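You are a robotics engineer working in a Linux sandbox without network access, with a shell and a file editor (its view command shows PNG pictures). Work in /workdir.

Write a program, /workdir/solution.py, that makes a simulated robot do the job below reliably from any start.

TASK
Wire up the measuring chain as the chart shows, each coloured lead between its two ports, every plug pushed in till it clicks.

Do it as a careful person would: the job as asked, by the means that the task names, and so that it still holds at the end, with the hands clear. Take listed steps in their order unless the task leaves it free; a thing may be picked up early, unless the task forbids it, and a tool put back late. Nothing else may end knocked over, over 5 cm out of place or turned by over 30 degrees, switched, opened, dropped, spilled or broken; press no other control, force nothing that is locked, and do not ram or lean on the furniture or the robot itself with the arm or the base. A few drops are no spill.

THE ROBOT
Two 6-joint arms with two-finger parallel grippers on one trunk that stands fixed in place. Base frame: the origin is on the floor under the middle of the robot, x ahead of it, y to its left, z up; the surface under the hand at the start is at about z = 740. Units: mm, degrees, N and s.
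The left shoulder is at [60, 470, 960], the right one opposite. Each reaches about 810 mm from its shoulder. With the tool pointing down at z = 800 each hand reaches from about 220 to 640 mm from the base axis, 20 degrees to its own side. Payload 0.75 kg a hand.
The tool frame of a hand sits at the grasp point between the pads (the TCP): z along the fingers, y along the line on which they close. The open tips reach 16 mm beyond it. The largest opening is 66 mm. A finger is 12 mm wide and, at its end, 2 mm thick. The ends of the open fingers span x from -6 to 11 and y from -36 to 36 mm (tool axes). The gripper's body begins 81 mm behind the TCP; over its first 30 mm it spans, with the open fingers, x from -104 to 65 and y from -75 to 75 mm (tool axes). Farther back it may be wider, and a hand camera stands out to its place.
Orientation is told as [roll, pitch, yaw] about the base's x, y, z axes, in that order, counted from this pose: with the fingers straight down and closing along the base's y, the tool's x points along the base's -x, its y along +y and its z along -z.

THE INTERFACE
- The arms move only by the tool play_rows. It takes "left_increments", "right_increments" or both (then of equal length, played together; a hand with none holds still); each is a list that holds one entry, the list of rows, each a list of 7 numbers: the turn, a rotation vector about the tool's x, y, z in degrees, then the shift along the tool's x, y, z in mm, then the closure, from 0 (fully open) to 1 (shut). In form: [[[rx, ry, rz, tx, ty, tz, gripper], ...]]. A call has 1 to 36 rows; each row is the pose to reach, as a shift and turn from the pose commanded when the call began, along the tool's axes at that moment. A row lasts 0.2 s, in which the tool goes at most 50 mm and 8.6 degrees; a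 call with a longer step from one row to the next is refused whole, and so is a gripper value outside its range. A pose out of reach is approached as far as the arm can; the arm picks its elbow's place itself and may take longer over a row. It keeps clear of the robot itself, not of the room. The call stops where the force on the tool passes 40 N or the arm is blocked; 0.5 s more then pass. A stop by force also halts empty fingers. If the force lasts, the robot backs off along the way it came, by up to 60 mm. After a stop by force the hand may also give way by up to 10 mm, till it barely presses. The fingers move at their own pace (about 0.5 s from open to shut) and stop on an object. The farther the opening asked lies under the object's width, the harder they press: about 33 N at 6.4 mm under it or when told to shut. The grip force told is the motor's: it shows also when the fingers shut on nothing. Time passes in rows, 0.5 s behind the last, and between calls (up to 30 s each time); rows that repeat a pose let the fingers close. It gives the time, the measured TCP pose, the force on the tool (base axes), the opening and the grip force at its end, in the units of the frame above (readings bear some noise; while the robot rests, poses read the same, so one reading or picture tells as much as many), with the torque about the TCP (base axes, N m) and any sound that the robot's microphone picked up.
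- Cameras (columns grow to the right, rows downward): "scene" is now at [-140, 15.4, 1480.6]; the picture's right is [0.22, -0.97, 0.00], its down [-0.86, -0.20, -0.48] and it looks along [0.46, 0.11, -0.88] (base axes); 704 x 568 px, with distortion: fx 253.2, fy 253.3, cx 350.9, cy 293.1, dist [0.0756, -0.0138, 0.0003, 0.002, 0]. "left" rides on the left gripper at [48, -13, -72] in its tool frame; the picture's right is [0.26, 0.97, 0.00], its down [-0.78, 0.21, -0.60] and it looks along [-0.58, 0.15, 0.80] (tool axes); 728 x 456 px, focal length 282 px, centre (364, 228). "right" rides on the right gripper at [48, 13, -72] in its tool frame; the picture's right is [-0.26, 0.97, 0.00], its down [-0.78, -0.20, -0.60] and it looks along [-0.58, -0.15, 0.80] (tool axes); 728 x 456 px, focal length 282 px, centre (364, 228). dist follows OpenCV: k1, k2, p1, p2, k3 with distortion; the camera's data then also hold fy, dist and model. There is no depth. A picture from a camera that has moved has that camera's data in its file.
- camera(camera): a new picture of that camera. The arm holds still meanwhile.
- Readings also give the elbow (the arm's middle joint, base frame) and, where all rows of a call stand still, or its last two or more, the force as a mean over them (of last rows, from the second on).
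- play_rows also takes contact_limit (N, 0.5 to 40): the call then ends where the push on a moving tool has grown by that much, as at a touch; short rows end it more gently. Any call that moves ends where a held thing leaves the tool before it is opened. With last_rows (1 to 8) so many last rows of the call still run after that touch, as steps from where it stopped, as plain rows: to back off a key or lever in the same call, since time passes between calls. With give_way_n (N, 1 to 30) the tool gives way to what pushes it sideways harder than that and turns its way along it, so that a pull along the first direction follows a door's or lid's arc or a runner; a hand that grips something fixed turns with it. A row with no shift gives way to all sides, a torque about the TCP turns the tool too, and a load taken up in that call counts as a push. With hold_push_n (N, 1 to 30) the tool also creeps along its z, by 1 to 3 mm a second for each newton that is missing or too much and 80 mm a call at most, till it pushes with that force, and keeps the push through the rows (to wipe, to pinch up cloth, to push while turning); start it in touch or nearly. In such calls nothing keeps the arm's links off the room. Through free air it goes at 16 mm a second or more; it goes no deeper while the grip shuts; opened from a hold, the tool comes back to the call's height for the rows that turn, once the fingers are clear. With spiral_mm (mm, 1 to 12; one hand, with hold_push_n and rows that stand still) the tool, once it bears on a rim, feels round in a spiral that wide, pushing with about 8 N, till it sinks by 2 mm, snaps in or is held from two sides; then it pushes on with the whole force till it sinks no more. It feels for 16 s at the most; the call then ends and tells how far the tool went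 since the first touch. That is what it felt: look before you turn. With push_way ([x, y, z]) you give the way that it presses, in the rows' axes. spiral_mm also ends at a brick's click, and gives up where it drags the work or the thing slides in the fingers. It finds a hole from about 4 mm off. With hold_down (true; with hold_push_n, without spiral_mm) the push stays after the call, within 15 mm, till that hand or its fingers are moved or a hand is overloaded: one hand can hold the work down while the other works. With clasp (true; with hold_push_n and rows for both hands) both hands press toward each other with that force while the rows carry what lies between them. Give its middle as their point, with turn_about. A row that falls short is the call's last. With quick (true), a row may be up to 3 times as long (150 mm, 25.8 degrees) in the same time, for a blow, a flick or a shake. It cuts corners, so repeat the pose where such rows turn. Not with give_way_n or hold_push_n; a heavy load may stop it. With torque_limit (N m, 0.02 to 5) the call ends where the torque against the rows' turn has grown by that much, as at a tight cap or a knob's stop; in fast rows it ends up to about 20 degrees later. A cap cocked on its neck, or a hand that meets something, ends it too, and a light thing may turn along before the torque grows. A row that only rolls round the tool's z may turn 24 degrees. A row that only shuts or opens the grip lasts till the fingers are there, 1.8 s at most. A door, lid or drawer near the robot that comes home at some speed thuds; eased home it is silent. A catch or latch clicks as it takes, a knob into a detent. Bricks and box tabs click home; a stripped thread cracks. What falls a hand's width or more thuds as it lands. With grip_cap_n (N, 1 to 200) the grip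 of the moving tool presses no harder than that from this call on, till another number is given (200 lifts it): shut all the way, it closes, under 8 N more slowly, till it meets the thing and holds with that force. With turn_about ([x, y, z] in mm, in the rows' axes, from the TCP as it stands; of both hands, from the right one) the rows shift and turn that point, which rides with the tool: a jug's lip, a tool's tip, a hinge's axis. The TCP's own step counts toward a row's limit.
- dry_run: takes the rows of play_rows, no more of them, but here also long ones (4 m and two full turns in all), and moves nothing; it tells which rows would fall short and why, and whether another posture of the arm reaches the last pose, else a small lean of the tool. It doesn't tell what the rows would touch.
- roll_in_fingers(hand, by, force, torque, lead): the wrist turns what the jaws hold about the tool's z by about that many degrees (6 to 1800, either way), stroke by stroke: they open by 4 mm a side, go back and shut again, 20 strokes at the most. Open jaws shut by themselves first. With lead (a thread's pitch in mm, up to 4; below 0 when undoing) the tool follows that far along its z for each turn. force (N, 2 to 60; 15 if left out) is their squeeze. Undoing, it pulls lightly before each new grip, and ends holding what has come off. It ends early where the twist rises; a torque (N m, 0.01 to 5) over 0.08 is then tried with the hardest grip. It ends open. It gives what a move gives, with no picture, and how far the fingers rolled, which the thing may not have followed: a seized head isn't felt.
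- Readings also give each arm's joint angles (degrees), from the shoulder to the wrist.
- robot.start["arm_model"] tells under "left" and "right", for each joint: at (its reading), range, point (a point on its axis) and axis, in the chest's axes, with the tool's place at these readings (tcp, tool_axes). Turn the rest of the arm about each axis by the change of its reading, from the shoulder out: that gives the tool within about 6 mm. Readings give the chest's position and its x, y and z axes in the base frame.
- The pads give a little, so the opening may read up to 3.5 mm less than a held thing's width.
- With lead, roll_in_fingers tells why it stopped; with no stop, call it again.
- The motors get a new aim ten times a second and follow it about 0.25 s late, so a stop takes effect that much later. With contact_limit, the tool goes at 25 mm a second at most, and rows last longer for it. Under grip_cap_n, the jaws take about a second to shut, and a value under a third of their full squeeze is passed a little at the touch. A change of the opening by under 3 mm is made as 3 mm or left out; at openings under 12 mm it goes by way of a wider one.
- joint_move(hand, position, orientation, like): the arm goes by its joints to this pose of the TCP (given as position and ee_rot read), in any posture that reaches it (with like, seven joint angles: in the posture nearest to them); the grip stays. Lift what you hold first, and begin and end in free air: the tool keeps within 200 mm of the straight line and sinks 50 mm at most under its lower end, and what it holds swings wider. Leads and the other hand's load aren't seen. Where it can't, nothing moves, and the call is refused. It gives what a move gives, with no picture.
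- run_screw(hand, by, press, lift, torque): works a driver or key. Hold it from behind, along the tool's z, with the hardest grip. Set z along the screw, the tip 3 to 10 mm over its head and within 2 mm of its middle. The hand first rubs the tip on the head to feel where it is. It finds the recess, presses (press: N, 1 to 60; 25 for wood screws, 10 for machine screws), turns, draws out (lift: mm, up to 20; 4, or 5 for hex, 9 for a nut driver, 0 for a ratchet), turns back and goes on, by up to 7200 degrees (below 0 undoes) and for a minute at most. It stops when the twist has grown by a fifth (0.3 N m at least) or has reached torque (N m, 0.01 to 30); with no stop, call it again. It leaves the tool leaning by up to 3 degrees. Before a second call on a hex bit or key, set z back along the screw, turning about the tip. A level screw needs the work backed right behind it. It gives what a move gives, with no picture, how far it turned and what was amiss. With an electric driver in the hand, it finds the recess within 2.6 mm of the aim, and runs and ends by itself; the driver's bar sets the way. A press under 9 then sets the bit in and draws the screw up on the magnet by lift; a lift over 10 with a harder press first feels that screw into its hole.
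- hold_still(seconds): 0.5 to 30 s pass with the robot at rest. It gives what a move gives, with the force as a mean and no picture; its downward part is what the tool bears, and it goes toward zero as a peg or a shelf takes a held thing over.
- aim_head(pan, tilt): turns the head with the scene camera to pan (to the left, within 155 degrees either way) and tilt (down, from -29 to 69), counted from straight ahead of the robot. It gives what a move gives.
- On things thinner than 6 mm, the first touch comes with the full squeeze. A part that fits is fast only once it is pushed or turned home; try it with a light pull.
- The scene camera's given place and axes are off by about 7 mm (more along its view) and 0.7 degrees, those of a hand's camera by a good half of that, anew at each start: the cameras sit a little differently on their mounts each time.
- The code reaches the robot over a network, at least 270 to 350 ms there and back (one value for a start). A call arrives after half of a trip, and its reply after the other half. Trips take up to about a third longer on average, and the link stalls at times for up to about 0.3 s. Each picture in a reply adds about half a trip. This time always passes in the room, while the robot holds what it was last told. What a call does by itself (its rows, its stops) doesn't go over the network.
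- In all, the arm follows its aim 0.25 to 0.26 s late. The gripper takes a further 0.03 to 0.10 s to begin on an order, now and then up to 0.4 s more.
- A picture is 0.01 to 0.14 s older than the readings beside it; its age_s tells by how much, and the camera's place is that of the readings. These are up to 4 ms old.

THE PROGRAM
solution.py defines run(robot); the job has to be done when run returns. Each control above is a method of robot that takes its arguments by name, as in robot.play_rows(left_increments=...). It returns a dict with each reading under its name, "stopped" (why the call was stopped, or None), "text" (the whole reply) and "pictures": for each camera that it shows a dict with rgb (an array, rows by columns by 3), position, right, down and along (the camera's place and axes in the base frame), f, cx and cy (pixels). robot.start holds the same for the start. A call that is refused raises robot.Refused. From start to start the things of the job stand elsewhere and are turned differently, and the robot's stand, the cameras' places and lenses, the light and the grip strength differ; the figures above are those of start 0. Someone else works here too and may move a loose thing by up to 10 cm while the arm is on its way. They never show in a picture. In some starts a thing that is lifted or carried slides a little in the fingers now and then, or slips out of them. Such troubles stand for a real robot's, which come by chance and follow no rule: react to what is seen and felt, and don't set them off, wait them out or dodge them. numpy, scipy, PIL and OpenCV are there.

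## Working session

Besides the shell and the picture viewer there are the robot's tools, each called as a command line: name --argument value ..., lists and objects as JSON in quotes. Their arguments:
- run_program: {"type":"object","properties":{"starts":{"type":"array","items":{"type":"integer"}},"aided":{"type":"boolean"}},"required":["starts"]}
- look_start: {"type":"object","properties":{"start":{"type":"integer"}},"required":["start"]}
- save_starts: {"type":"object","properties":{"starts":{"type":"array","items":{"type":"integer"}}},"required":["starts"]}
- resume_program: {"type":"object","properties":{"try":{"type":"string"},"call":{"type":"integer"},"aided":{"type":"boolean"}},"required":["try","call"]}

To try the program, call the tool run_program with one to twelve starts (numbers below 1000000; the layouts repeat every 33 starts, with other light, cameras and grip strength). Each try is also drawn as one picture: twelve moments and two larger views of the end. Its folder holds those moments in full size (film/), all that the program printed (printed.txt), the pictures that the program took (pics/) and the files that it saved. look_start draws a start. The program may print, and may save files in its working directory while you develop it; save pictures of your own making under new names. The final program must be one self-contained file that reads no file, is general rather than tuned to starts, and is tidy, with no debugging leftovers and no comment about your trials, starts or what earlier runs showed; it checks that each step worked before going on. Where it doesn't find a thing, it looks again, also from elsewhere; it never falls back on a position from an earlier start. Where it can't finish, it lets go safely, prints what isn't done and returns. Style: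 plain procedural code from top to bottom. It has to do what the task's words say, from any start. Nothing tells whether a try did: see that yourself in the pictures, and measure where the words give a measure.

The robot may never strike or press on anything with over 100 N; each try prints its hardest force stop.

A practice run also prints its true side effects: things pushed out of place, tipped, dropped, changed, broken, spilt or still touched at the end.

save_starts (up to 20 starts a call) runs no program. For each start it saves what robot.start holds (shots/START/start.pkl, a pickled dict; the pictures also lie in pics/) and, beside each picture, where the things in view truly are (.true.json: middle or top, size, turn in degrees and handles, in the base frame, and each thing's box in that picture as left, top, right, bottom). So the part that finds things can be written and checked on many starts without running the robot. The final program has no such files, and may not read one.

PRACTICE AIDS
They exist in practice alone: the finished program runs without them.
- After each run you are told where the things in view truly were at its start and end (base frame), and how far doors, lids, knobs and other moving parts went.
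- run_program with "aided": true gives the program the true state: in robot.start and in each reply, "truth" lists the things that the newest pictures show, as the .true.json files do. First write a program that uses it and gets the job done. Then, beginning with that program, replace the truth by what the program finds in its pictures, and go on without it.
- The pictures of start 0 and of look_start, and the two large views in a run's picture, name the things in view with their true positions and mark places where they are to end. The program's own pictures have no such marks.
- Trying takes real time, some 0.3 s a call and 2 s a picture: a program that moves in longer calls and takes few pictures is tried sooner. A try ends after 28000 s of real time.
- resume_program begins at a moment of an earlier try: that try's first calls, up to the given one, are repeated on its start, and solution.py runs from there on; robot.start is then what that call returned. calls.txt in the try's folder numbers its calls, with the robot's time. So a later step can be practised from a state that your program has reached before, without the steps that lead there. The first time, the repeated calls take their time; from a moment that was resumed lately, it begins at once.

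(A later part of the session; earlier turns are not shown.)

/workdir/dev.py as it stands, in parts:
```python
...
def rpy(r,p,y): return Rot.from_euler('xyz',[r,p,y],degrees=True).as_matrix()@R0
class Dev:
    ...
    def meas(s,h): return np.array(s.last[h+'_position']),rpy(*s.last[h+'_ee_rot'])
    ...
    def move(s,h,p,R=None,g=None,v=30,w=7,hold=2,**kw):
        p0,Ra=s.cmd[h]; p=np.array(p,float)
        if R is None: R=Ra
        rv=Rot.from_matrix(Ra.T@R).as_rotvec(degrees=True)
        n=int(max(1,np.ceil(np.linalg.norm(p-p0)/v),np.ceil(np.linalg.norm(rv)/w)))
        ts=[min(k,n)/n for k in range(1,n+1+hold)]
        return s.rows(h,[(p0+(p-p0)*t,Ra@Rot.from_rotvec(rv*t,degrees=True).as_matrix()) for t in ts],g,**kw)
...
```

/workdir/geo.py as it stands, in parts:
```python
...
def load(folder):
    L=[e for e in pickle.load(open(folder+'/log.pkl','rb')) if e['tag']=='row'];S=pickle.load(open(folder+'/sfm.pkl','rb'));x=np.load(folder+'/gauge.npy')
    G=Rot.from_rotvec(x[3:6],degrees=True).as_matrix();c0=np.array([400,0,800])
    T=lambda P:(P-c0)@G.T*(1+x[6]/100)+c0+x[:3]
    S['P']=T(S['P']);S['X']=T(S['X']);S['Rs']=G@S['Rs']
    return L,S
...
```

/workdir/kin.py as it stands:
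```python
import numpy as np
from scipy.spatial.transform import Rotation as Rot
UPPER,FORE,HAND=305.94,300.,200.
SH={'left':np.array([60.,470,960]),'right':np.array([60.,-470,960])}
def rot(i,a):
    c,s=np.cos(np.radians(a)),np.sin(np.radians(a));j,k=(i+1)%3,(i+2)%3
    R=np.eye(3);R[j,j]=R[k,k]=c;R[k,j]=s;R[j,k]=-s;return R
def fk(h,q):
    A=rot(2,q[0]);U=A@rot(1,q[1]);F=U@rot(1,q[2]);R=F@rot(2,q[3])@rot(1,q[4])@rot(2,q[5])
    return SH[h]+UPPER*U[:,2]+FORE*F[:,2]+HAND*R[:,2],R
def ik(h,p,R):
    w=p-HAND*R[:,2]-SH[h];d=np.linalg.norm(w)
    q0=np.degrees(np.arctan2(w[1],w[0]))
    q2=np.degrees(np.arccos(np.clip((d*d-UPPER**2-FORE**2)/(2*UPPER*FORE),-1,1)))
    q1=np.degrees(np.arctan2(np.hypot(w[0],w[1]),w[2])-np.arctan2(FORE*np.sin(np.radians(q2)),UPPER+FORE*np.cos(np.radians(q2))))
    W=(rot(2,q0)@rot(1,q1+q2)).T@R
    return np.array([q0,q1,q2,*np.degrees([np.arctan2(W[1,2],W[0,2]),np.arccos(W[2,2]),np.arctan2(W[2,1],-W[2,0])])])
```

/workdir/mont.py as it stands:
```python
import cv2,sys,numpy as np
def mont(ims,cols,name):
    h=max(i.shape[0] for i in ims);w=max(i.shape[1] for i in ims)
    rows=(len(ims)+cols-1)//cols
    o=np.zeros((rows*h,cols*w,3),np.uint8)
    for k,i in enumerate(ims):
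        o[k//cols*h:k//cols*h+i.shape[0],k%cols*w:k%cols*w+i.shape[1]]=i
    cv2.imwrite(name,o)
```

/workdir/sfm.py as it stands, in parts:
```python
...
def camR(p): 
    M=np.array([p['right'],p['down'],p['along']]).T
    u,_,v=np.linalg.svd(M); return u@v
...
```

```bash
cd /workdir; mkdir -p src; cat > src/10_base.py <<'E'
"""Wire up the measuring chain: five coaxial leads, ten plugs, two arms."""
import cv2
import numpy as np
from scipy.optimize import least_squares
from scipy.spatial.transform import Rotation

HANDS = ("left", "right")
SIDE = {"left": 1.0, "right": -1.0}
OTHER = {"left": "right", "right": "left"}
UP = np.array([0.0, 0.0, 1.0])

# The arm: link lengths, and how far each joint trails its aim through friction (degrees).
UPPER_ARM, FOREARM, HAND_LENGTH = 305.94, 300.0, 200.0
FULL_OPENING = 66.0

# The instruments from left to right with their heights. The row's frame has its origin on the
# table in the middle of the front faces: x into the boxes, y to the left, z up.
TABLE_Z = 740.0
BOXES = {"mains network": 122, "high pass filter": 80, "pulse limiter": 80,
         "preamplifier": 85, "step attenuator": 82, "test receiver": 132}
BOX_PITCH, BOX_WIDTH, BOX_DEPTH = 140.0, 120.0, 160.0
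BOX_Y = {name: (2.5 - i) * BOX_PITCH for i, name in enumerate(BOXES)}
PORT_OFFSET, PORT_HEIGHT = 31.0, 40.0
PORTS = np.array([[0.0, y + side * PORT_OFFSET, PORT_HEIGHT] for y in BOX_Y.values() for side in (1, -1)])

state = {}


# ---------------------------------------------------------------- geometry

def unit(v):
    return v / np.linalg.norm(v, axis=-1, keepdims=True)


def turn(axis, degrees):
    """Rotation about the x (0), y (1) or z (2) axis."""
    c, s = np.cos(np.radians(degrees)), np.sin(np.radians(degrees))
    j, k = (axis + 1) % 3, (axis + 2) % 3
    matrix = np.eye(3)
    matrix[j, j], matrix[k, k], matrix[k, j], matrix[j, k] = c, c, s, -s
    return matrix


def tool_axes(yaw, lean, roll=0.0):
    """Axes of a tool that faces along yaw, its fingers leaning forward, rolled about that heading."""
    return turn(2, yaw) @ turn(0, roll) @ turn(1, -lean) @ np.diag([-1.0, 1.0, -1.0])


def from_rotvec(degrees):
    return cv2.Rodrigues(np.radians(np.asarray(degrees, float)))[0]


def to_rotvec(matrix):
    return Rotation.from_matrix(matrix).as_rotvec(degrees=True)


def shoulder(hand):
    return np.array([60.0, 470.0 * SIDE[hand], 960.0])


def forward(hand, q):
    """Place and axes of the tool at the joint angles q."""
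    upper = turn(2, q[0]) @ turn(1, q[1])
    fore = upper @ turn(1, q[2])
    axes = fore @ turn(2, q[3]) @ turn(1, q[4]) @ turn(2, q[5])
    return shoulder(hand) + UPPER_ARM * upper[:, 2] + FOREARM * fore[:, 2] + HAND_LENGTH * axes[:, 2], axes


def inverse(hand, place, axes):
    """Joint angles, elbow up, that give this place and axes."""
    w = place - HAND_LENGTH * axes[:, 2] - shoulder(hand)
    bend = np.arccos(np.clip((w @ w - UPPER_ARM ** 2 - FOREARM ** 2) / (2 * UPPER_ARM * FOREARM), -1, 1))
    lift = np.arctan2(np.hypot(w[0], w[1]), w[2]) - np.arctan2(FOREARM * np.sin(bend), UPPER_ARM + FOREARM * np.cos(bend))
    arm = np.degrees([np.arctan2(w[1], w[0]), lift, bend])
    m = (turn(2, arm[0]) @ turn(1, arm[1] + arm[2])).T @ axes
    wrist = np.degrees([np.arctan2(m[1, 2], m[0, 2]), np.arccos(np.clip(m[2, 2], -1, 1)), np.arctan2(m[2, 1], -m[2, 0])])
    return np.concatenate([arm, wrist])


def from_row(points, row=None):
    x, y, yaw = state["row"] if row is None else row
    return np.asarray(points, float) @ turn(2, yaw).T + [x, y, TABLE_Z]


def to_row(points):
    x, y, yaw = state["row"]
    return (np.asarray(points, float) - [x, y, TABLE_Z]) @ turn(2, yaw)


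# ---------------------------------------------------------------- readings and pictures

def read_pose(hand):
    """Place and axes of the tool as the motors tell them."""
    roll, pitch, yaw = state["reply"][hand + "_ee_rot"]
    return np.array(state["reply"][hand + "_position"], float), turn(2, yaw) @ turn(1, pitch) @ turn(0, roll) @ tool_axes(0, 0)


def true_pose(hand):
    """Place and axes of the tool with the joints' offsets taken out."""
    return forward(hand, inverse(hand, *read_pose(hand)) + state["errors"][hand][:6])


def picture_axes(picture):
    u, _, vt = np.linalg.svd(np.array([picture["right"], picture["down"], picture["along"]], float).T)
    return u @ vt


def camera_on_tool(hand, errors=None):
    errors = state["errors"][hand] if errors is None else errors
    place, axes = state["mount"][hand]
    return place + errors[6:9], from_rotvec(errors[9:12]) @ axes


def camera_pose(view, errors=None):
    """Place and axes of the camera that took a view."""
    if view["camera"] == "scene":
        return view["place"], view["axes"]
    errors = state["errors"][view["camera"]] if errors is None else errors
    place, axes = forward(view["camera"], view["joints"] + errors[:6])
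    offset, tilt = camera_on_tool(view["camera"], errors)
    return place + axes @ offset, axes @ tilt


def project(view, points, pose=None):
    """Pixels at which points appear; points behind the camera land far outside."""
    place, axes = camera_pose(view) if pose is None else pose
    local = (points - place) @ axes
    flat = local[..., :2] / np.maximum(local[..., 2:], 1e-3)
    if view["dist"] is not None:
        r2 = np.minimum(np.sum(flat ** 2, axis=-1, keepdims=True), 4.0)
        flat = flat * (1 + view["dist"][0] * r2 + view["dist"][1] * r2 ** 2)
    return np.clip(flat * view["f"] + view["centre"], -3e4, 3e4)


def sample(image, pixels):
    """Values of an image at an array of pixel positions, zero outside it."""
    grid = np.asarray(pixels, np.float32)
    shape = grid.shape[:-1]
    grid = grid.reshape(-1, shape[-1], 2)
    parts = [cv2.remap(image, grid[i:i + 30000], None, cv2.INTER_LINEAR) for i in range(0, len(grid), 30000)]
    return np.concatenate(parts).reshape(shape + image.shape[2:])


def make_view(camera, picture):
    view = {"camera": camera, "rgb": np.asarray(picture["rgb"], np.uint8), "f": picture["f"], "dist": picture.get("dist"),
            "centre": np.array([picture["cx"], picture["cy"]]) - 0.5}
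    if camera == "scene":
        view.update(place=np.array(picture["position"], float), axes=picture_axes(picture))
    else:
        view.update(joints=inverse(camera, *read_pose(camera)), opening=state["reply"][camera + "_width"])
    return view


def look(camera):
    return make_view(camera, state["robot"].camera(camera=camera)["pictures"][camera])


def begin(robot):
    state.clear()
    state.update(robot=robot, reply=robot.start, errors={}, mount={}, aim={}, closure={}, sightings=[])
    for hand in HANDS:
        place, axes = read_pose(hand)
        picture = robot.start["pictures"].get(hand) or robot.camera(camera=hand)["pictures"][hand]
        state["mount"][hand] = (axes.T @ (np.array(picture["position"]) - place), axes.T @ picture_axes(picture))
        state["errors"][hand] = np.zeros(12)
        state["aim"][hand] = (place, axes)
        state["closure"][hand] = 0.0


E
cat > src/30_row.py <<'E'
# ---------------------------------------------------------------- the instruments and their ports

def hue_map(rgb, hue, width):
    """How well each pixel shows a strong colour of this hue, from 0 to 1."""
    hsv = cv2.cvtColor(rgb.astype(np.float32) / 255, cv2.COLOR_RGB2HSV)
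    off = np.abs((hsv[..., 0] - hue + 180) % 360 - 180)
    return (np.clip(2 - 2 * off / width, 0, 1) * np.clip(hsv[..., 1] * 5 - 1.5, 0, 1) * (hsv[..., 2] > 0.08)).astype(np.float32)


def find_row(view):
    """Rough pose of the row from its orange and teal boxes in a scene view, and how well they fit."""
    maps = {"pulse limiter": hue_map(view["rgb"], 24, 18), "preamplifier": hue_map(view["rgb"], 187, 22)}
    across = np.linspace(-54, 54, 7)
    inside = np.array([[0, y, z] for y in across for z in (5, 12, 20, 75)] + [[x, y, 82] for y in across for x in (30, 55)])
    outside = np.array([[-x, y, 0] for y in across for x in (5, 12, 20, 40)] + [[0, y, z] for y in (-76, -66, 66, 76) for z in (5, 20, 40)])
    best, fit = np.array([520.0, 0.0, 0.0]), 0.0
    for reach, step, yaws in ((200, 8, (-12, -6, 0, 6, 12)), (12, 1.5, (-3, 0, 3))):
        span = np.arange(-reach, reach + 1, step)
        shifts = np.array([[x, y, 0.0] for x in span for y in span])
        start, fit = best, -np.inf
        for yaw in yaws:
            score = -0.01 * abs(start[2] + yaw)
            for name, colour in maps.items():
                for points, weight in ((inside, 0.5), (outside, -0.5)):
                    placed = from_row(points + [0, BOX_Y[name], 0], start + [0, 0, yaw]) + shifts[:, None]
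                    score = score + weight * sample(colour, project(view, placed)).mean(axis=1)
            if score.max() > fit:
                best, fit = start + shifts[score.argmax()] + [0, 0, yaw], score.max()
    return best, fit


def ring_response(patch, scale):
    """How much the surroundings of each pixel of a square-on patch look like a port's rings and dot."""
    smooth = cv2.GaussianBlur(np.log(patch.astype(np.float32) + 25), (0, 0), 0.3 * scale)
    slope = (cv2.Sobel(smooth, -1, 1, 0) + 1j * cv2.Sobel(smooth, -1, 0, 1)) * scale / 8
    strength = np.sum(np.abs(slope) ** 2, axis=2)
    field = np.sum(slope ** 2, axis=2) / (strength + 0.05 * np.sqrt(strength) + 0.002)
    span = np.arange(-int(13 * scale), int(13 * scale) + 1) / scale
    offset = span[None, :] + 1j * span[:, None]
    parts = []
    for radii in ((3.3,), (7.5, 10.5)):
        weight = sum(np.exp(-0.5 * ((np.abs(offset) - r) / 0.7) ** 2) for r in radii)
        kernel = weight / weight.sum() * np.exp(2j * np.angle(offset))
        parts.append(cv2.filter2D(field.real.astype(np.float32), -1, kernel.real) + cv2.filter2D(field.imag.astype(np.float32), -1, kernel.imag))
    return np.sqrt(np.maximum(parts[0], 0) * np.maximum(parts[1], 0))


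def find_rings(view, centre, half_width, half_height, scale):
    """Ports in a window on the front faces, as points of the row's frame, best first."""
    y, z = np.meshgrid(np.arange(-half_width, half_width, 1 / scale), np.arange(-half_height, half_height, 1 / scale))
    grid = centre + np.dstack([0 * y, y, z])
    response = ring_response(sample(view["rgb"], project(view, from_row(grid))), scale)
    peaks = (response == cv2.dilate(response, np.ones((15, 15)))) & (response > 0.27)
    margin = int(10 * scale)
    found = []
    for i, j in np.argwhere(peaks[margin:-margin, margin:-margin]) + margin:
        shift = [(a - c) / (2 * (a - 2 * b + c) - 1e-9) for a, b, c in (response[i, j - 1:j + 2], response[i - 1:i + 2, j])]
        found.append((response[i, j], grid[i, j] + np.array([0, *shift]) / scale))
    return [point for _, point in sorted(found, key=lambda item: -item[0])]


def ports_in_sight(view):
    place = to_row(camera_pose(view)[0])
    pixels = project(view, from_row(PORTS))
    inside = np.all((pixels > 15) & (pixels < np.array(view["rgb"].shape[1::-1]) - 15), axis=1)
    distance = np.linalg.norm(PORTS - place, axis=1)
    return np.flatnonzero(inside & (distance < 380) & (-place[0] > 0.5 * distance))


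def add_sighting(view, pairs):
    if pairs:
        numbers, points = zip(*pairs)
        state["sightings"].append({"camera": view["camera"], "joints": view["joints"], "f": view["f"], "dist": None, "centre": view["centre"],
                                   "ports": np.array(numbers), "pixels": project(view, from_row(points))})
    return len(pairs)


def sight_ports_roughly(view):
    """Match the rings in a view with the ports while the arm's offsets are still unknown."""
    rings = np.array(find_rings(view, np.array([0, to_row(camera_pose(view)[0])[1], PORT_HEIGHT]), 260, 80, 2.0)[:12]).reshape(-1, 3)
    seen, model = rings[:, 1] + 1j * rings[:, 2], PORTS[:, 1] + 1j * PORTS[:, 2]
    best, best_score = [], 2.0
    for a, b in ((a, b) for a in seen for b in seen if b.real < a.real - 40):
        for i in np.flatnonzero(np.abs(model - a) < 65):
            for j in np.flatnonzero(np.abs(model[:] - b) < 65):
                gain = (model[j] - model[i]) / (b - a)
                if abs(gain - 1) > 0.25:
                    continue
                miss = np.abs((model[i] + gain * (seen - a))[:, None] - model)
                score = np.sum(np.maximum(1 - (miss.min(axis=1) / 5) ** 2, 0)) - abs(gain - 1)
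                if score > best_score:
                    best_score, best = score, [(row.argmin(), ring) for row, ring in zip(miss, rings) if row.min() < 5]
    return add_sighting(view, best)


def sight_ports(view, reach):
    """Measure the ports of a view, each within reach of where it is expected."""
    pairs = []
    for number in ports_in_sight(view):
        pairs += [(number, ring) for ring in find_rings(view, PORTS[number], reach + 12, reach + 12, 3.0)[:1]]
    return add_sighting(view, pairs)


ERROR_SPREAD = np.array([1.2, 0.8, 0.8, 3.5, 1.5, 3.5, 3.0, 3.0, 3.0, 0.35, 0.35, 0.35])


def calibrate():
    """Fit the row's pose, the joints' offsets and the cameras' mounts to all sightings; returns the typical miss in pixels."""
    def misses(x):
        errors = dict(zip(HANDS, (x[3:15], x[15:])))
        return np.concatenate([np.zeros((0, 2))] + [project(s, from_row(PORTS[s["ports"]], x[:3]), camera_pose(s, errors[s["camera"]])) - s["pixels"]
                                                    for s in state["sightings"]])

    def residuals(x, weights):
        return np.concatenate([(misses(x) * weights).ravel(), (x[:3] - state["rough row"]) / [12, 12, 2], x[3:] / np.tile(ERROR_SPREAD, 2)])

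    x = np.concatenate([state["row"]] + [state["errors"][hand] for hand in HANDS])
    for tolerance in (20.0, 3.0, 1.0):
        weights = 2 / np.sqrt(1 + np.sum(misses(x) ** 2, axis=1, keepdims=True) / tolerance ** 2)
        x = least_squares(residuals, x, args=(weights,), method="lm", max_nfev=60).x
    state["row"], state["errors"] = x[:3], dict(zip(HANDS, (x[3:15], x[15:])))
    return float(np.median(np.linalg.norm(misses(x), axis=1)))


E
cat > build.sh <<'E'
cat src/[0-9]*.py > core.py
E
sh build.sh; cat > t_cal.py <<'E'
import pickle,time,types
from core import *
np.set_printoptions(suppress=True,linewidth=170,precision=2)
for s in (0,19,32):
    L=pickle.load(open(f'runs/005_start{s}/log.pkl','rb'))
    begin(types.SimpleNamespace(start=pickle.load(open(f'shots/{s}/start.pkl','rb'))))
    t=time.time();row,fit=find_row(make_view('scene',L[0]['pic']));print(s,row,fit,time.time()-t)
    state['row']=state['rough row']=row
    V=[]
    for e in L:
        if e['tag']=='row': state['reply']=e['read'];V.append(make_view(e['cam'],e['pic']))
    t=time.time();print([sight_ports_roughly(v) for v in V[1::3]],time.time()-t)
    t=time.time();print(calibrate(),state['row'],state['errors'],time.time()-t)
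    for reach in(6,3):
        state['sightings']=[]
        t=time.time();print(''.join(str(sight_ports(v,reach)) for v in V),''.join(str(len(ports_in_sight(v))) for v in V),time.time()-t)
        t=time.time();print(calibrate(),state['row'],*state['errors'].values(),time.time()-t)
    M=[(n,m) for v in state['sightings'] for n,m in zip(v['ports'],project(v,from_row(PORTS[v['ports']]))-v['pixels'])]
    print(np.percentile([np.linalg.norm(m) for n,m in M],[50,75,90,97,100]));print(np.array([np.mean([m for n,m in M if n==k],axis=0) for k in range(12)]).T)
for s in range(33):
    st=pickle.load(open(f'shots/{s}/start.pkl','rb'));print(s,*find_row(make_view('scene',st['pictures']['scene'])),end=' | ')
E
python3 t_cal.py
```

```text
0 [435.5  22.5   0. ] 0.9101124537410215 0.170090913772583
[3, 4, 0, 3, 4, 4, 3, 4, 3, 3, 0, 3, 3, 3, 0, 3] 1.6340396404266357
0.2682563547428815 [436.94  17.98   0.29] {'left': array([-1.76,  0.21,  0.29,  4.13,  0.99,  2.17,  2.4 , -3.02, -2.78, -0.31, -0.18,  0.05]), 'right': array([ 1.07, -0.11,  0.1 , -2.7 ,  1.36,  0.48,  0.67,  0.11, -3.79,  0.05,  0.34,  0.01])} 0.4254789352416992
332345225434433345334643233234317433573444425434 333366647757767676567676563477547555675667676757 1.8280706405639648
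0.5130962487565635 [438.33  19.13   0.06] [-1.62  0.48  0.15  4.32  0.83  2.3   0.45 -1.36 -3.7  -0.3   0.07  0.04] [ 0.96 -0.23  0.11 -2.69  1.3   0.45  0.27  1.29 -3.29  0.05  0.55 -0.01] 1.0543854236602783
332345225434433345334643233234317433573444425434 333366647757767676567676563477547555775667676657 1.623979091644287
0.5165586107805333 [438.33  19.13   0.06] [-1.62  0.49  0.15  4.32  0.83  2.3   0.4  -1.36 -3.74 -0.3   0.08  0.04] [ 0.96 -0.23  0.11 -2.69  1.3   0.45  0.28  1.3  -3.27  0.06  0.55 -0.01] 1.0620629787445068
[0.52 0.84 1.12 1.82 2.67]
[[ 1.01  0.52 -0.23 -0.18 -0.36 -0.14 -0.09  0.1   0.26  0.06 -0.    0.04]
 [ 0.26  0.11 -0.06 -0.1   0.08 -0.02  0.   -0.01  0.23  0.02 -0.22 -0.29]]
19 [541. -35.   3.] 0.8508400864945724 0.1574692726135254
[0, 3, 3, 3, 4, 5, 5, 5, 3, 3, 0, 3, 3, 0, 3, 3] 1.7155158519744873
0.5597126741107223 [544.92 -38.89  -0.61] {'left': array([ 0.79, -0.14,  0.4 , -3.7 , -1.09, -3.25,  0.67,  7.87, -2.93,  0.27,  0.31, -0.13]), 'right': array([-1.3 ,  0.05,  0.04,  1.54,  1.32,  0.23,  0.36, -3.48,  0.12, -0.18,  0.19,  0.04])} 0.473602294921875
422335334433433352554254231134122233222524444534 444466645657767774677577342345644367647846774757 1.792668342590332
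0.29852836760271684 [542.38 -33.41  -0.53] [ 1.52 -0.3   0.5  -5.03 -0.43 -2.59 -2.47  3.03 -0.88 -0.14 -0.04 -0.05] [-0.94 -0.27  0.39  1.64  1.3   0.48 -1.35  0.9   1.71 -0.07  0.22 -0.01] 1.1263227462768555
422335334443433352554254231134322333323624445544 444466645667767774677577442345634466747846775757 1.5549554824829102
0.31218546166365885 [542.37 -33.55  -0.52] [ 1.49 -0.34  0.5  -5.04 -0.43 -2.53 -2.12  3.55 -0.69 -0.09 -0.06 -0.06] [-0.94 -0.27  0.39  1.64  1.31  0.48 -1.35  0.81  1.67 -0.07  0.23 -0.01] 1.0430364608764648
[0.31 0.5  0.79 1.28 2.04]
[[-0.73 -0.23  0.06  0.26  0.29  0.1  -0.14 -0.12 -0.17  0.19  0.15  0.17]
 [-0.55 -0.21  0.01  0.07  0.09  0.1   0.01  0.03  0.12  0.08 -0.29 -0.28]]
32 [443.   17.5   0. ] 0.9359494912787341 0.1501762866973877
[3, 3, 0, 3, 3, 3, 3, 3, 0, 3, 0, 0, 7, 4, 0, 3] 1.582495927810669
0.27217954078313206 [443.8   18.99   0.41] {'left': array([-0.03, -0.37,  0.12, -0.87,  0.08, -1.14,  4.67, -0.5 , -2.75,  0.27,  0.38, -0.02]), 'right': array([ 1.07, -0.01, -0.47, -2.43, -0.02,  5.01,  2.28, -1.69,  5.53,  0.44, -0.05,  0.08])} 0.26746535301208496
332234325434333235334432323133327421574236425233 333366647757778676567676563376547565676658667756 1.8344080448150635
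0.5524914829465095 [445.89  18.76   0.01] [ 0.25 -0.45 -0.08 -0.69 -0.26 -0.6   5.43  0.21 -0.52 -0.14  0.37 -0.02] [ 0.81 -0.05 -0.45 -2.36 -0.06  4.98  1.94 -0.72  5.08  0.4   0.17  0.06] 1.0388836860656738
332234325434333235334432323143427421574236425233 333366647757778676567676563376647565776658667756 1.623016119003296
0.5622649383510964 [445.91  18.8    0.  ] [ 0.26 -0.42 -0.08 -0.7  -0.27 -0.62  5.19  0.13 -0.67 -0.16  0.38 -0.02] [ 0.81 -0.05 -0.45 -2.36 -0.07  4.98  1.94 -0.67  5.09  0.4   0.16  0.06] 1.0358223915100098
[0.56 0.86 1.11 1.73 2.01]
[[-0.38 -0.14  0.11 -0.01 -0.03  0.13 -0.07 -0.02  0.17  0.17 -0.08  0.06]
 [-0.29 -0.35 -0.22 -0.08  0.16  0.06  0.3   0.07  0.23 -0.03 -0.41 -0.19]]
0 [437.  21.   0.] 0.9336832859553397 | 1 [441.5 -86.5   0. ] 0.896280437707901 | 2 [497.5  22.5   0. ] 0.8165493477135897 | 3 [496. -75.   0.] 0.8967956019623671 | 4 [545.5  16.    0. ] 0.8190112682059407 | 5 [507.  -89.5   3. ] 0.8251675952039659 | 6 [500.5 -86.    0. ] 0.7761709131300449 | 7 [481.5 -35.    0. ] 0.9137548706494272 | 8 [ 496. -128.    0.] 0.8618660103529692 | 9 [555.5 -28.5   3. ] 0.7881294435635209 | 10 [577.5 -27.    0. ] 0.7801355514675379 | 11 [497.5   9.5   0. ] 0.886620253091678 | 12 [493.   8.   3.] 0.8509894612058997 | 13 [565. -69.   0.] 0.7445595841854811 | 14 [491.  -68.5   0. ] 0.8686902172921691 | 15 [443.  -81.5   3. ] 0.8885891993110999 | 16 [488.  -33.5   0. ] 0.8405277989804745 | 17 [523.5 -72.    0. ] 0.9188031811736437 | 18 [493.  -86.5   0. ] 0.8595657553523779 | 19 [545.5 -40.    3. ] 0.7727518168091774 | 20 [509.  -81.5   3. ] 0.8186705739051103 | 21 [502.5 -35.5   0. ] 0.8500113603658974 | 22 [ 499.5 -131.     0. ] 0.7758591761812568 | 23 [448. -40.   0.] 0.8452353265602142 | 24 [494.5 -91.    3. ] 0.8021962896734476 | 25 [497.5 -67.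    0. ] 0.8986307685263455 | 26 [499.5 -80.    0. ] 0.8089286889880896 | 27 [493.  16.   3.] 0.8545505965873599 | 28 [526.5 -86.5   0. ] 0.932665588799864 | 29 [448.  -36.5   0. ] 0.8976258016191423 | 30 [454.5 -30.5   0. ] 0.9061563154682517 | 31 [ 452.5 -117.     0. ] 0.84905412979424 | 32 [441.5  16.    0. ] 0.9278764373157173 | 
```

```bash
cd /workdir; cat > fitarm3.py <<'E'
import pickle,sys,numpy as np
from scipy.optimize import least_squares
from kin import *
from dev import rpy
from sfm import camR
np.set_printoptions(suppress=True,linewidth=190,precision=2)
for s in (0,19,32):
    folder=f'runs/005_start{s}'
    L=[e for e in pickle.load(open(folder+'/log.pkl','rb')) if e['tag']=='row'];S=pickle.load(open(folder+'/sfm.pkl','rb'))
    st=pickle.load(open(f'shots/{s}/start.pkl','rb'));M={}
    for h in SH:
        p,R=np.array(st[h+'_position']),rpy(*st[h+'_ee_rot']);M[h]=(R.T@(st['pictures'][h]['position']-p),R.T@camR(st['pictures'][h]))
        # camera data as a function of the readings
        D=[(ik(h,np.array(e['read'][h+'_position']),rpy(*e['read'][h+'_ee_rot'])),e) for e in L if e['cam']==h]
        Y=np.array([e['pic']['position']-fk(h,q)[0] for q,e in D]);A=np.array([np.c_[fk(h,q)[1],np.eye(3)] for q,e in D]).reshape(-1,6)
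        c=np.linalg.lstsq(A,Y.ravel(),rcond=None)[0];print(s,h,'mount+world shift',c,(Y.ravel()-A@c).reshape(-1,3).std(0))
        Y=np.array([e['read'][h+'_position']-fk(h,(np.array(e['read'][h+'_joint angles'])[[0,1,3,4,5,6]]*[-1 if h=='left' else 1,1,1,-1 if h=='left' else 1,1,-1 if h=='left' else 1])+[0,11.31,-11.31,0,0,0])[0] for q,e in D]);print('   pos - fk(joints)',Y.mean(0),Y.std(0))
    for mode in('cam','read'):
      for extra in (0,1,2):
        D=[]
        for i,e in enumerate(L):
            if S['cnt'][i]<150: continue
            h=e['cam'];r=e['read']
            if mode=='read': p,R=np.array(r[h+'_position']),rpy(*r[h+'_ee_rot'])
            else: R=camR(e['pic'])@M[h][1].T;p=e['pic']['position']-R@M[h][0]
            D.append((h,ik(h,p,R),S['P'][i],S['Rs'][i]))
        def res(x,show=False):
            o=[];G=Rot.from_rotvec(x[3:6],degrees=True).as_matrix()
            for h,q,P,Rs in D:
                y=x[7+18*(h=='left'):][:18];q=q+y[:6]
                if extra>1:
                    p,R=fk(h,q);a=rot(2,q[0]);u=a[:,0]
                    q=q+[0,y[15]*(p-SH[h])@u/500,y[16]*((p-SH[h])@u-UPPER*np.sin(np.radians(q[1])))/300,0,y[17]*R[:,2]@u,0]
                p,R=fk(h,q)
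                p=p+R@(M[h][0]+y[6:9])+(extra>0)*y[12:15];R=R@Rot.from_rotvec(y[9:12],degrees=True).as_matrix()@M[h][1]
                c0=np.array([400,0,800]);P=G@(P-c0)*(1+x[6]/100)+c0+x[:3];Rs=G@Rs
                o.append(np.r_[P-p,Rot.from_matrix(Rs@R.T).as_rotvec(degrees=True)])
            o=np.array(o)
            if show: return o
            return np.r_[(o/[.3,.3,.3,.06,.06,.06]).ravel(),x/np.r_[[30]*3,[3]*4,np.tile(np.r_[1,1,1,3,2,3,[3]*3,[.4]*3,[3]*3,[.5]*3],2)]]
        x=least_squares(res,np.zeros(43),max_nfev=8).x
        print(s,mode,extra,'rms',res(x,1).std(0),x[19:25],x[37:43])
E
python3 fitarm3.py
```

```text
0 left mount+world shift [ 48.57 -12.87 -72.3    1.41   1.52  -0.24] [0.13 0.18 0.12]
   pos - fk(joints) [-0.33  0.35  0.48] [0.2  0.32 0.34]
0 right mount+world shift [ 48.5   12.7  -71.98  -0.29  -0.26   0.77] [0.12 0.1  0.17]
   pos - fk(joints) [-0.26 -0.32  0.39] [0.23 0.21 0.3 ]
0 cam 0 rms [0.46 0.25 0.35 0.06 0.04 0.03] [-0. -0.  0. -0. -0. -0.] [0. 0. 0. 0. 0. 0.]
0 cam 1 rms [0.17 0.16 0.2  0.04 0.05 0.03] [ 0.45  3.56  1.42  0.    0.   -0.  ] [-0.42 -3.56 -1.49  0.    0.    0.  ]
0 cam 2 rms [0.17 0.17 0.19 0.04 0.04 0.02] [ 0.47  3.73  0.77  0.05  0.1  -0.14] [-0.44 -3.73 -0.84 -0.07  0.24  0.07]
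0 read 0 rms [0.36 0.22 0.34 0.06 0.05 0.04] [-0. -0. -0.  0. -0. -0.] [0. 0. 0. 0. 0. 0.]
0 read 1 rms [0.16 0.15 0.22 0.05 0.05 0.04] [ 0.37  2.8   1.95 -0.    0.    0.  ] [-0.34 -2.8  -2.01  0.    0.    0.  ]
0 read 2 rms [0.16 0.16 0.22 0.05 0.05 0.04] [ 0.38  2.91  1.47 -0.01  0.11 -0.09] [-0.35 -2.91 -1.53 -0.08  0.23  0.1 ]
19 left mount+world shift [ 48.23 -12.76 -72.31  -1.69   0.54  -0.37] [0.18 0.12 0.15]
   pos - fk(joints) [-0.26  0.32  0.47] [0.22 0.28 0.22]
19 right mount+world shift [ 48.24  12.79 -72.28   0.23  -0.12   0.36] [0.16 0.14 0.17]
   pos - fk(joints) [-0.3  -0.24  0.44] [0.24 0.19 0.34]
19 cam 0 rms [0.4  0.32 0.22 0.03 0.04 0.04] [ 0.  0.  0.  0.  0. -0.] [0. 0. 0. 0. 0. 0.]
19 cam 1 rms [0.18 0.28 0.14 0.03 0.03 0.04] [-0.42 -2.68 -2.07  0.   -0.   -0.  ] [0.38 2.67 2.1  0.   0.   0.  ]
19 cam 2 rms [0.18 0.25 0.15 0.03 0.03 0.03] [-0.41 -2.65 -2.48  0.06 -0.21 -0.1 ] [ 0.38  2.64  2.52 -0.01  0.18 -0.07]
19 read 0 rms [0.44 0.35 0.25 0.04 0.05 0.05] [-0. -0. -0.  0.  0.  0.] [0. 0. 0. 0. 0. 0.]
19 read 1 rms [0.18 0.32 0.16 0.05 0.04 0.05] [-0.3  -2.92 -1.99  0.    0.   -0.  ] [0.25 2.91 2.03 0.   0.   0.  ]
19 read 2 rms [0.18 0.29 0.18 0.04 0.04 0.05] [-0.29 -2.92 -2.59  0.01 -0.16 -0.1 ] [ 0.24  2.92  2.62 -0.08  0.24  0.01]
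32 left mount+world shift [ 48.46 -12.82 -72.18   1.35   0.61  -0.03] [0.16 0.17 0.14]
   pos - fk(joints) [-0.25  0.33  0.44] [0.19 0.34 0.26]
32 right mount+world shift [ 48.28  12.84 -72.61  -0.18  -0.15   0.04] [0.12 0.14 0.13]
   pos - fk(joints) [-0.29 -0.26  0.43] [0.21 0.29 0.25]
32 cam 0 rms [0.27 0.16 0.15 0.01 0.02 0.02] [-0.  0.  0.  0.  0. -0.] [0. 0. 0. 0. 0. 0.]
32 cam 1 rms [0.13 0.14 0.12 0.02 0.02 0.01] [-0.45  1.55 -1.24  0.   -0.    0.  ] [ 0.46 -1.6   1.17  0.    0.    0.  ]
32 cam 2 rms [0.13 0.13 0.12 0.01 0.02 0.02] [-0.44  1.57 -1.39  0.08 -0.16  0.  ] [ 0.46 -1.61  1.32  0.02  0.01  0.03]
32 read 0 rms [0.21 0.14 0.16 0.03 0.03 0.04] [ 0.  0. -0.  0. -0.  0.] [0. 0. 0. 0. 0. 0.]
32 read 1 rms [0.13 0.12 0.14 0.03 0.03 0.04] [-0.54  1.17 -1.29 -0.    0.   -0.  ] [ 0.56 -1.21  1.22  0.    0.    0.  ]
32 read 2 rms [0.13 0.11 0.14 0.03 0.03 0.04] [-0.54  1.07 -1.28 -0.04 -0.07  0.01] [ 0.56 -1.12  1.21  0.05 -0.08  0.05]
```

```bash
cd /workdir; python3 -c "
from mont import *
import pickle
ims=[]
for h,i0 in (('right',1),('left',7)):
 for k in (0,3,4):
  ch=[]
  for s in (0,19,32):
    L=pickle.load(open(f'runs/005_start{s}/log.pkl','rb'))
    g=cv2.cvtColor(L[i0+k]['pic']['rgb'],cv2.COLOR_RGB2GRAY)
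    ch.append(np.clip(g.astype(float)*3.5,0,255).astype(np.uint8))
  ims.append(np.dstack(ch))
mont(ims,3,'v/a.png')
"
```

```text
(no output)
```

View /workdir/v/a.png

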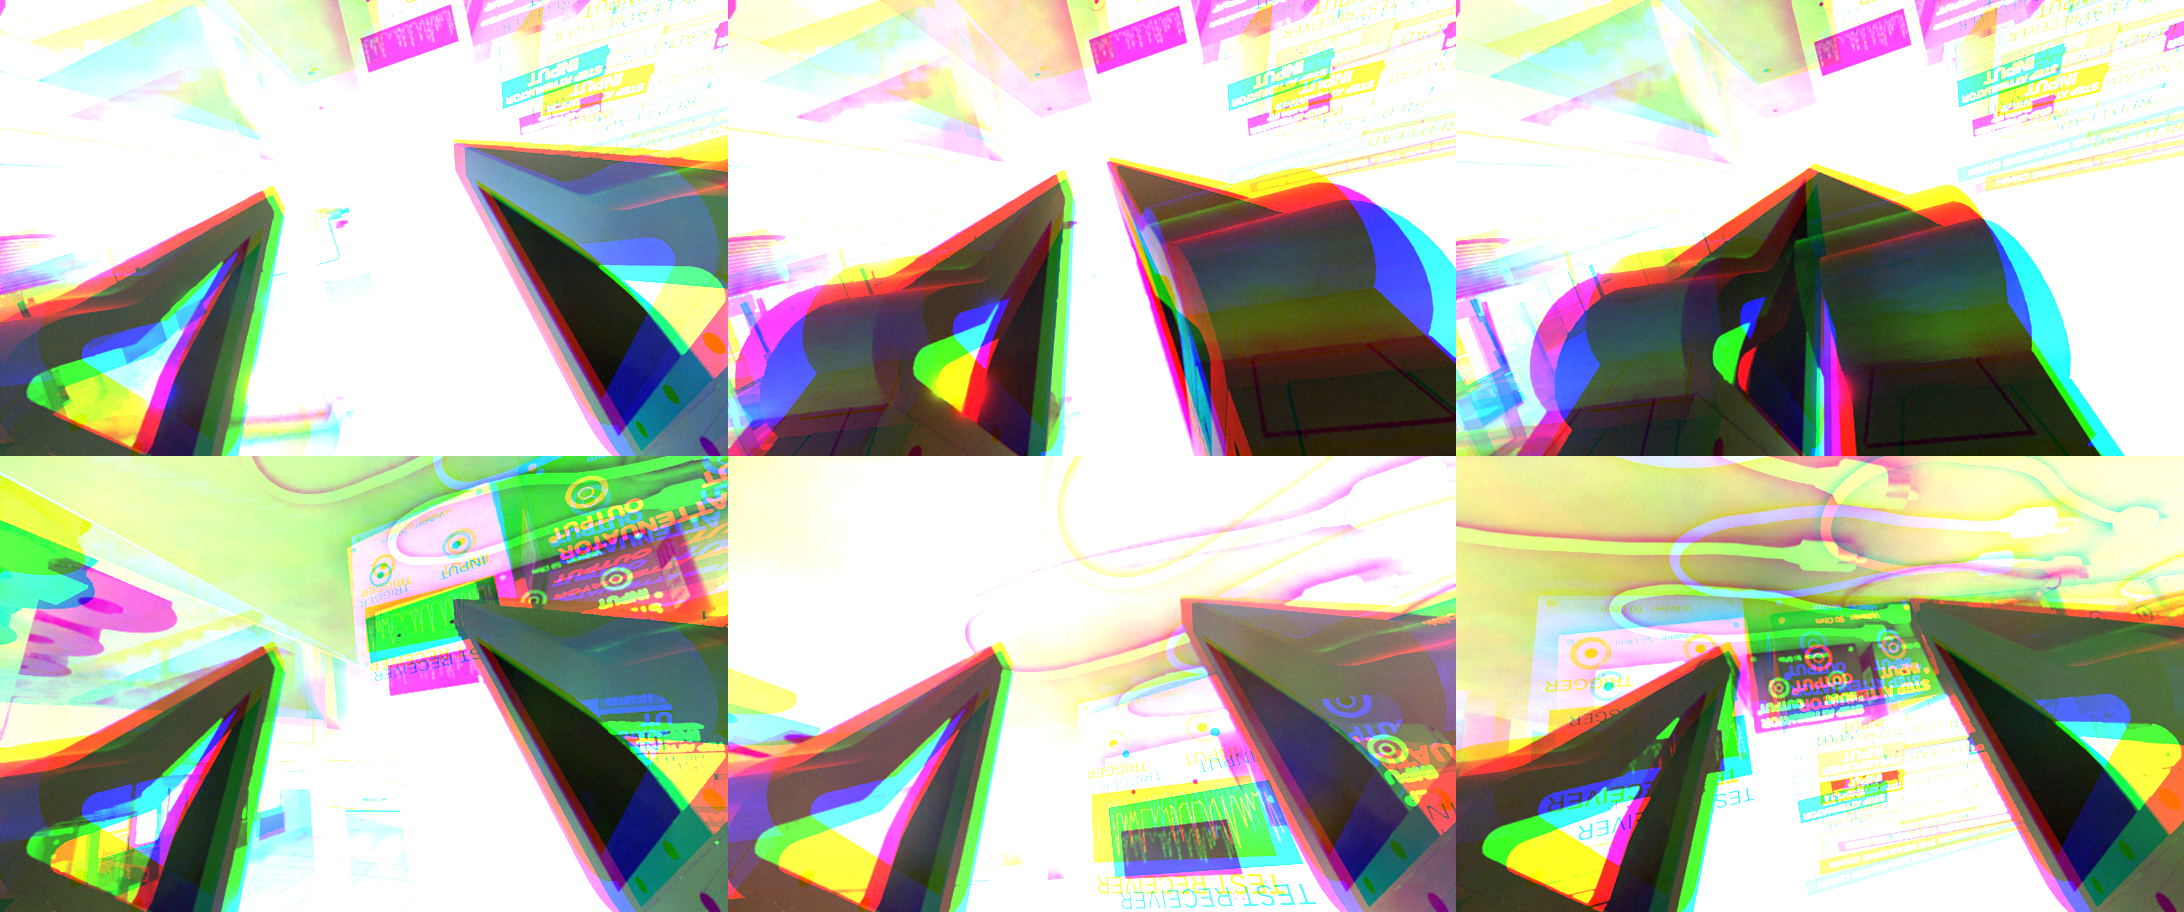

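```bash
cd /workdir; python3 - <<'E'
import re
s=open('src/10_base.py').read()
s=s.replace('''def true_pose(hand):
    """Place and axes of the tool with the joints' offsets taken out."""
    return forward(hand, inverse(hand, *read_pose(hand)) + state["errors"][hand][:6])
''','''def corrected(hand, joints, errors=None):
    """True place and axes of the tool at these motor angles.

    errors: six joint offsets, the camera's shift and turn on its mount, the shoulder's shift."""
    errors = state["errors"][hand] if errors is None else errors
    place, axes = forward(hand, joints + errors[:6])
    return place + errors[12:], axes


def motor_angles(hand, place, axes):
    errors = state["errors"][hand]
    return inverse(hand, place - errors[12:], axes) - errors[:6]


def read_joints(hand):
    return inverse(hand, *read_pose(hand))


def true_pose(hand):
    return corrected(hand, read_joints(hand))
''')
s=s.replace('''    errors = state["errors"][view["camera"]] if errors is None else errors
    place, axes = forward(view["camera"], view["joints"] + errors[:6])
''','''    place, axes = corrected(view["camera"], view["joints"], errors)
''').replace('inverse(camera, *read_pose(camera))','read_joints(camera)').replace('np.zeros(12)','np.zeros(15)')
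open('src/10_base.py','w').write(s)
s=open('src/30_row.py').read()
s=s.replace('x[3:15], x[15:]','x[3:18], x[18:]').replace('[1.2, 0.8, 0.8, 3.5, 1.5, 3.5, 3.0, 3.0, 3.0, 0.35, 0.35, 0.35]','[1.2, 0.6, 0.6, 3.5, 1.5, 3.5, 2.0, 2.0, 2.0, 0.3, 0.3, 0.3, 3.0, 3.0, 3.0]')
open('src/30_row.py','w').write(s)
E
sh build.sh; sed -i '/^for s in range(33)/,$d' t_cal.py; sed -i 's/for reach in(6,3)/for reach in(6,)/' t_cal.py; python3 t_cal.py
cat > solution.py <<'E'
import sys; sys.path.insert(0,'/workdir')
from dev import *
from kin import *
def run(robot):
    np.set_printoptions(suppress=True,linewidth=190,precision=2)
    d=Dev(robot); d.quiet=True
    d.move('right',[300,-420,1000],rpy(0,-30,0))
    h='left';R=rpy(0,-30,0);p0=np.array([430,150,800.])
    d.move(h,p0+[-40,0,60],R);d.move(h,p0,R)
    def rep(t):
        q=ik(h,*d.meas(h));c=ik(h,*d.cmd[h]);print(t,'cmd-meas q',c-q,'meas-p0',d.meas(h)[0]-p0,d.last[h+'_force'])
    rep('arr')
    for i in range(2): d.last=robot.hold_still(seconds=1);rep('hold')
    for ax in (0,1,2):
        for v in (2,4,6,8,10,12,10,8,6,4,2,0,-2,-4,0):
            p=p0.copy();p[ax]+=v;d.move(h,p,R,hold=1);rep(f'{ax} {v:3d}')
E
```

```text
0 [435.5  22.5   0. ] 0.9101124537410215 0.15608453750610352
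[3, 4, 0, 3, 4, 4, 3, 4, 3, 3, 0, 3, 3, 3, 0, 3] 1.6778461933135986
0.22915391111105282 [437.67  19.86   0.24] {'left': array([-1.54,  0.31,  0.34,  4.18,  0.85,  2.26,  2.17, -0.15, -2.41, -0.23, -0.08,  0.01, -0.3 , -1.99,  1.44]), 'right': array([ 1.02, -0.14,  0.09, -2.71,  1.39,  0.46,  0.14,  0.  , -4.64,  0.04,  0.32,  0.  ,  0.17,  2.15, -1.38])} 0.5142467021942139
332345225434433345334643233234317433573444425434 333366647757767676567676563477547555775667676656 1.8404302597045898
0.33608209999824096 [438.75  20.46   0.17] [-1.39  0.61  0.3   4.27  0.81  2.29  1.01  0.35 -3.52 -0.15 -0.01  0.01 -0.31 -2.8   2.18] [ 0.91 -0.22  0.08 -2.78  1.41  0.42 -0.57  0.   -5.32 -0.02  0.4   0.    0.11  2.92 -2.99] 1.214355707168579
[0.34 0.56 0.83 1.06 1.74]
[[ 0.23  0.27 -0.07  0.01 -0.07 -0.04 -0.06  0.03  0.14 -0.05 -0.14 -0.02]
 [ 0.25  0.2   0.   -0.16 -0.02 -0.1  -0.05 -0.02  0.12  0.14 -0.02 -0.11]]
19 [541. -35.   3.] 0.8508400864945724 0.14556097984313965
[0, 3, 3, 3, 4, 5, 5, 5, 3, 3, 0, 3, 3, 0, 3, 3] 1.6854815483093262
0.3836386900731825 [541.28 -39.63  -0.05] {'left': array([ 0.07, -0.46,  0.5 , -3.82, -0.88, -3.71,  0.4 ,  4.08, -1.79,  0.26,  0.36, -0.11, -0.82,  7.18, -1.3 ]), 'right': array([-0.7 , -0.01,  0.08,  1.56,  1.33,  0.24,  0.04, -2.25,  0.33, -0.17,  0.19,  0.04,  0.8 , -6.89, -0.21])} 0.5330376625061035
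422335334443433352554254231134322333222523444533 444466645667767774677577342345644467647845774757 1.755357027053833
0.2723936507374289 [542.33 -34.48  -0.45] [ 1.33 -0.49  0.42 -4.94 -0.39 -2.59 -3.08  1.57 -1.58 -0.16 -0.04 -0.03 -0.3   2.9  -3.62] [-0.83 -0.3   0.32  1.59  1.34  0.48 -1.76  1.35  0.75 -0.05  0.21 -0.03  0.22 -2.93 -2.05] 1.3319182395935059
[0.27 0.41 0.65 0.93 1.92]
[[-0.43 -0.23 -0.02  0.09  0.2   0.07 -0.05 -0.02 -0.09  0.15  0.07  0.  ]
 [-0.43 -0.18  0.05  0.08  0.06  0.04 -0.01  0.01  0.13  0.13 -0.2  -0.21]]
32 [443.   17.5   0. ] 0.9359494912787341 0.1578049659729004
[3, 3, 0, 3, 3, 3, 3, 3, 0, 3, 0, 0, 7, 4, 0, 3] 1.576359748840332
0.178072356520515 [445.89  19.     0.14] {'left': array([ 0.08, -0.51,  0.09, -0.75, -0.11, -0.82,  3.28,  0.83, -3.37,  0.14,  0.19, -0.04,  0.32, -0.64, -3.61]), 'right': array([ 0.85, -0.13, -0.49, -2.41,  0.08,  4.9 , -0.34, -1.25,  2.1 ,  0.34,  0.05,  0.06, -0.5 ,  0.55, -5.18])} 0.3418586254119873
332234325434333235334432323143327421574236425233 333366647757778676567676563376547565676658667756 1.954131841659546
0.3205195984698787 [447.3   18.69  -0.05] [ 0.31 -0.5  -0.1  -0.65 -0.16 -0.53  2.65  1.1  -4.01 -0.06  0.36 -0.04  0.26 -1.28 -5.12] [ 0.66 -0.13 -0.55 -2.47  0.08  4.93 -0.12 -1.21  1.77  0.39  0.1   0.06 -0.52  1.21 -5.69] 1.1147146224975586
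[0.32 0.43 0.64 0.87 1.52]
[[-0.18 -0.18  0.08  0.06  0.04  0.02 -0.09  0.01  0.1   0.12 -0.13 -0.16]
 [-0.09 -0.01  0.   -0.08  0.06 -0.09  0.09 -0.02  0.11  0.07 -0.11  0.04]]
```

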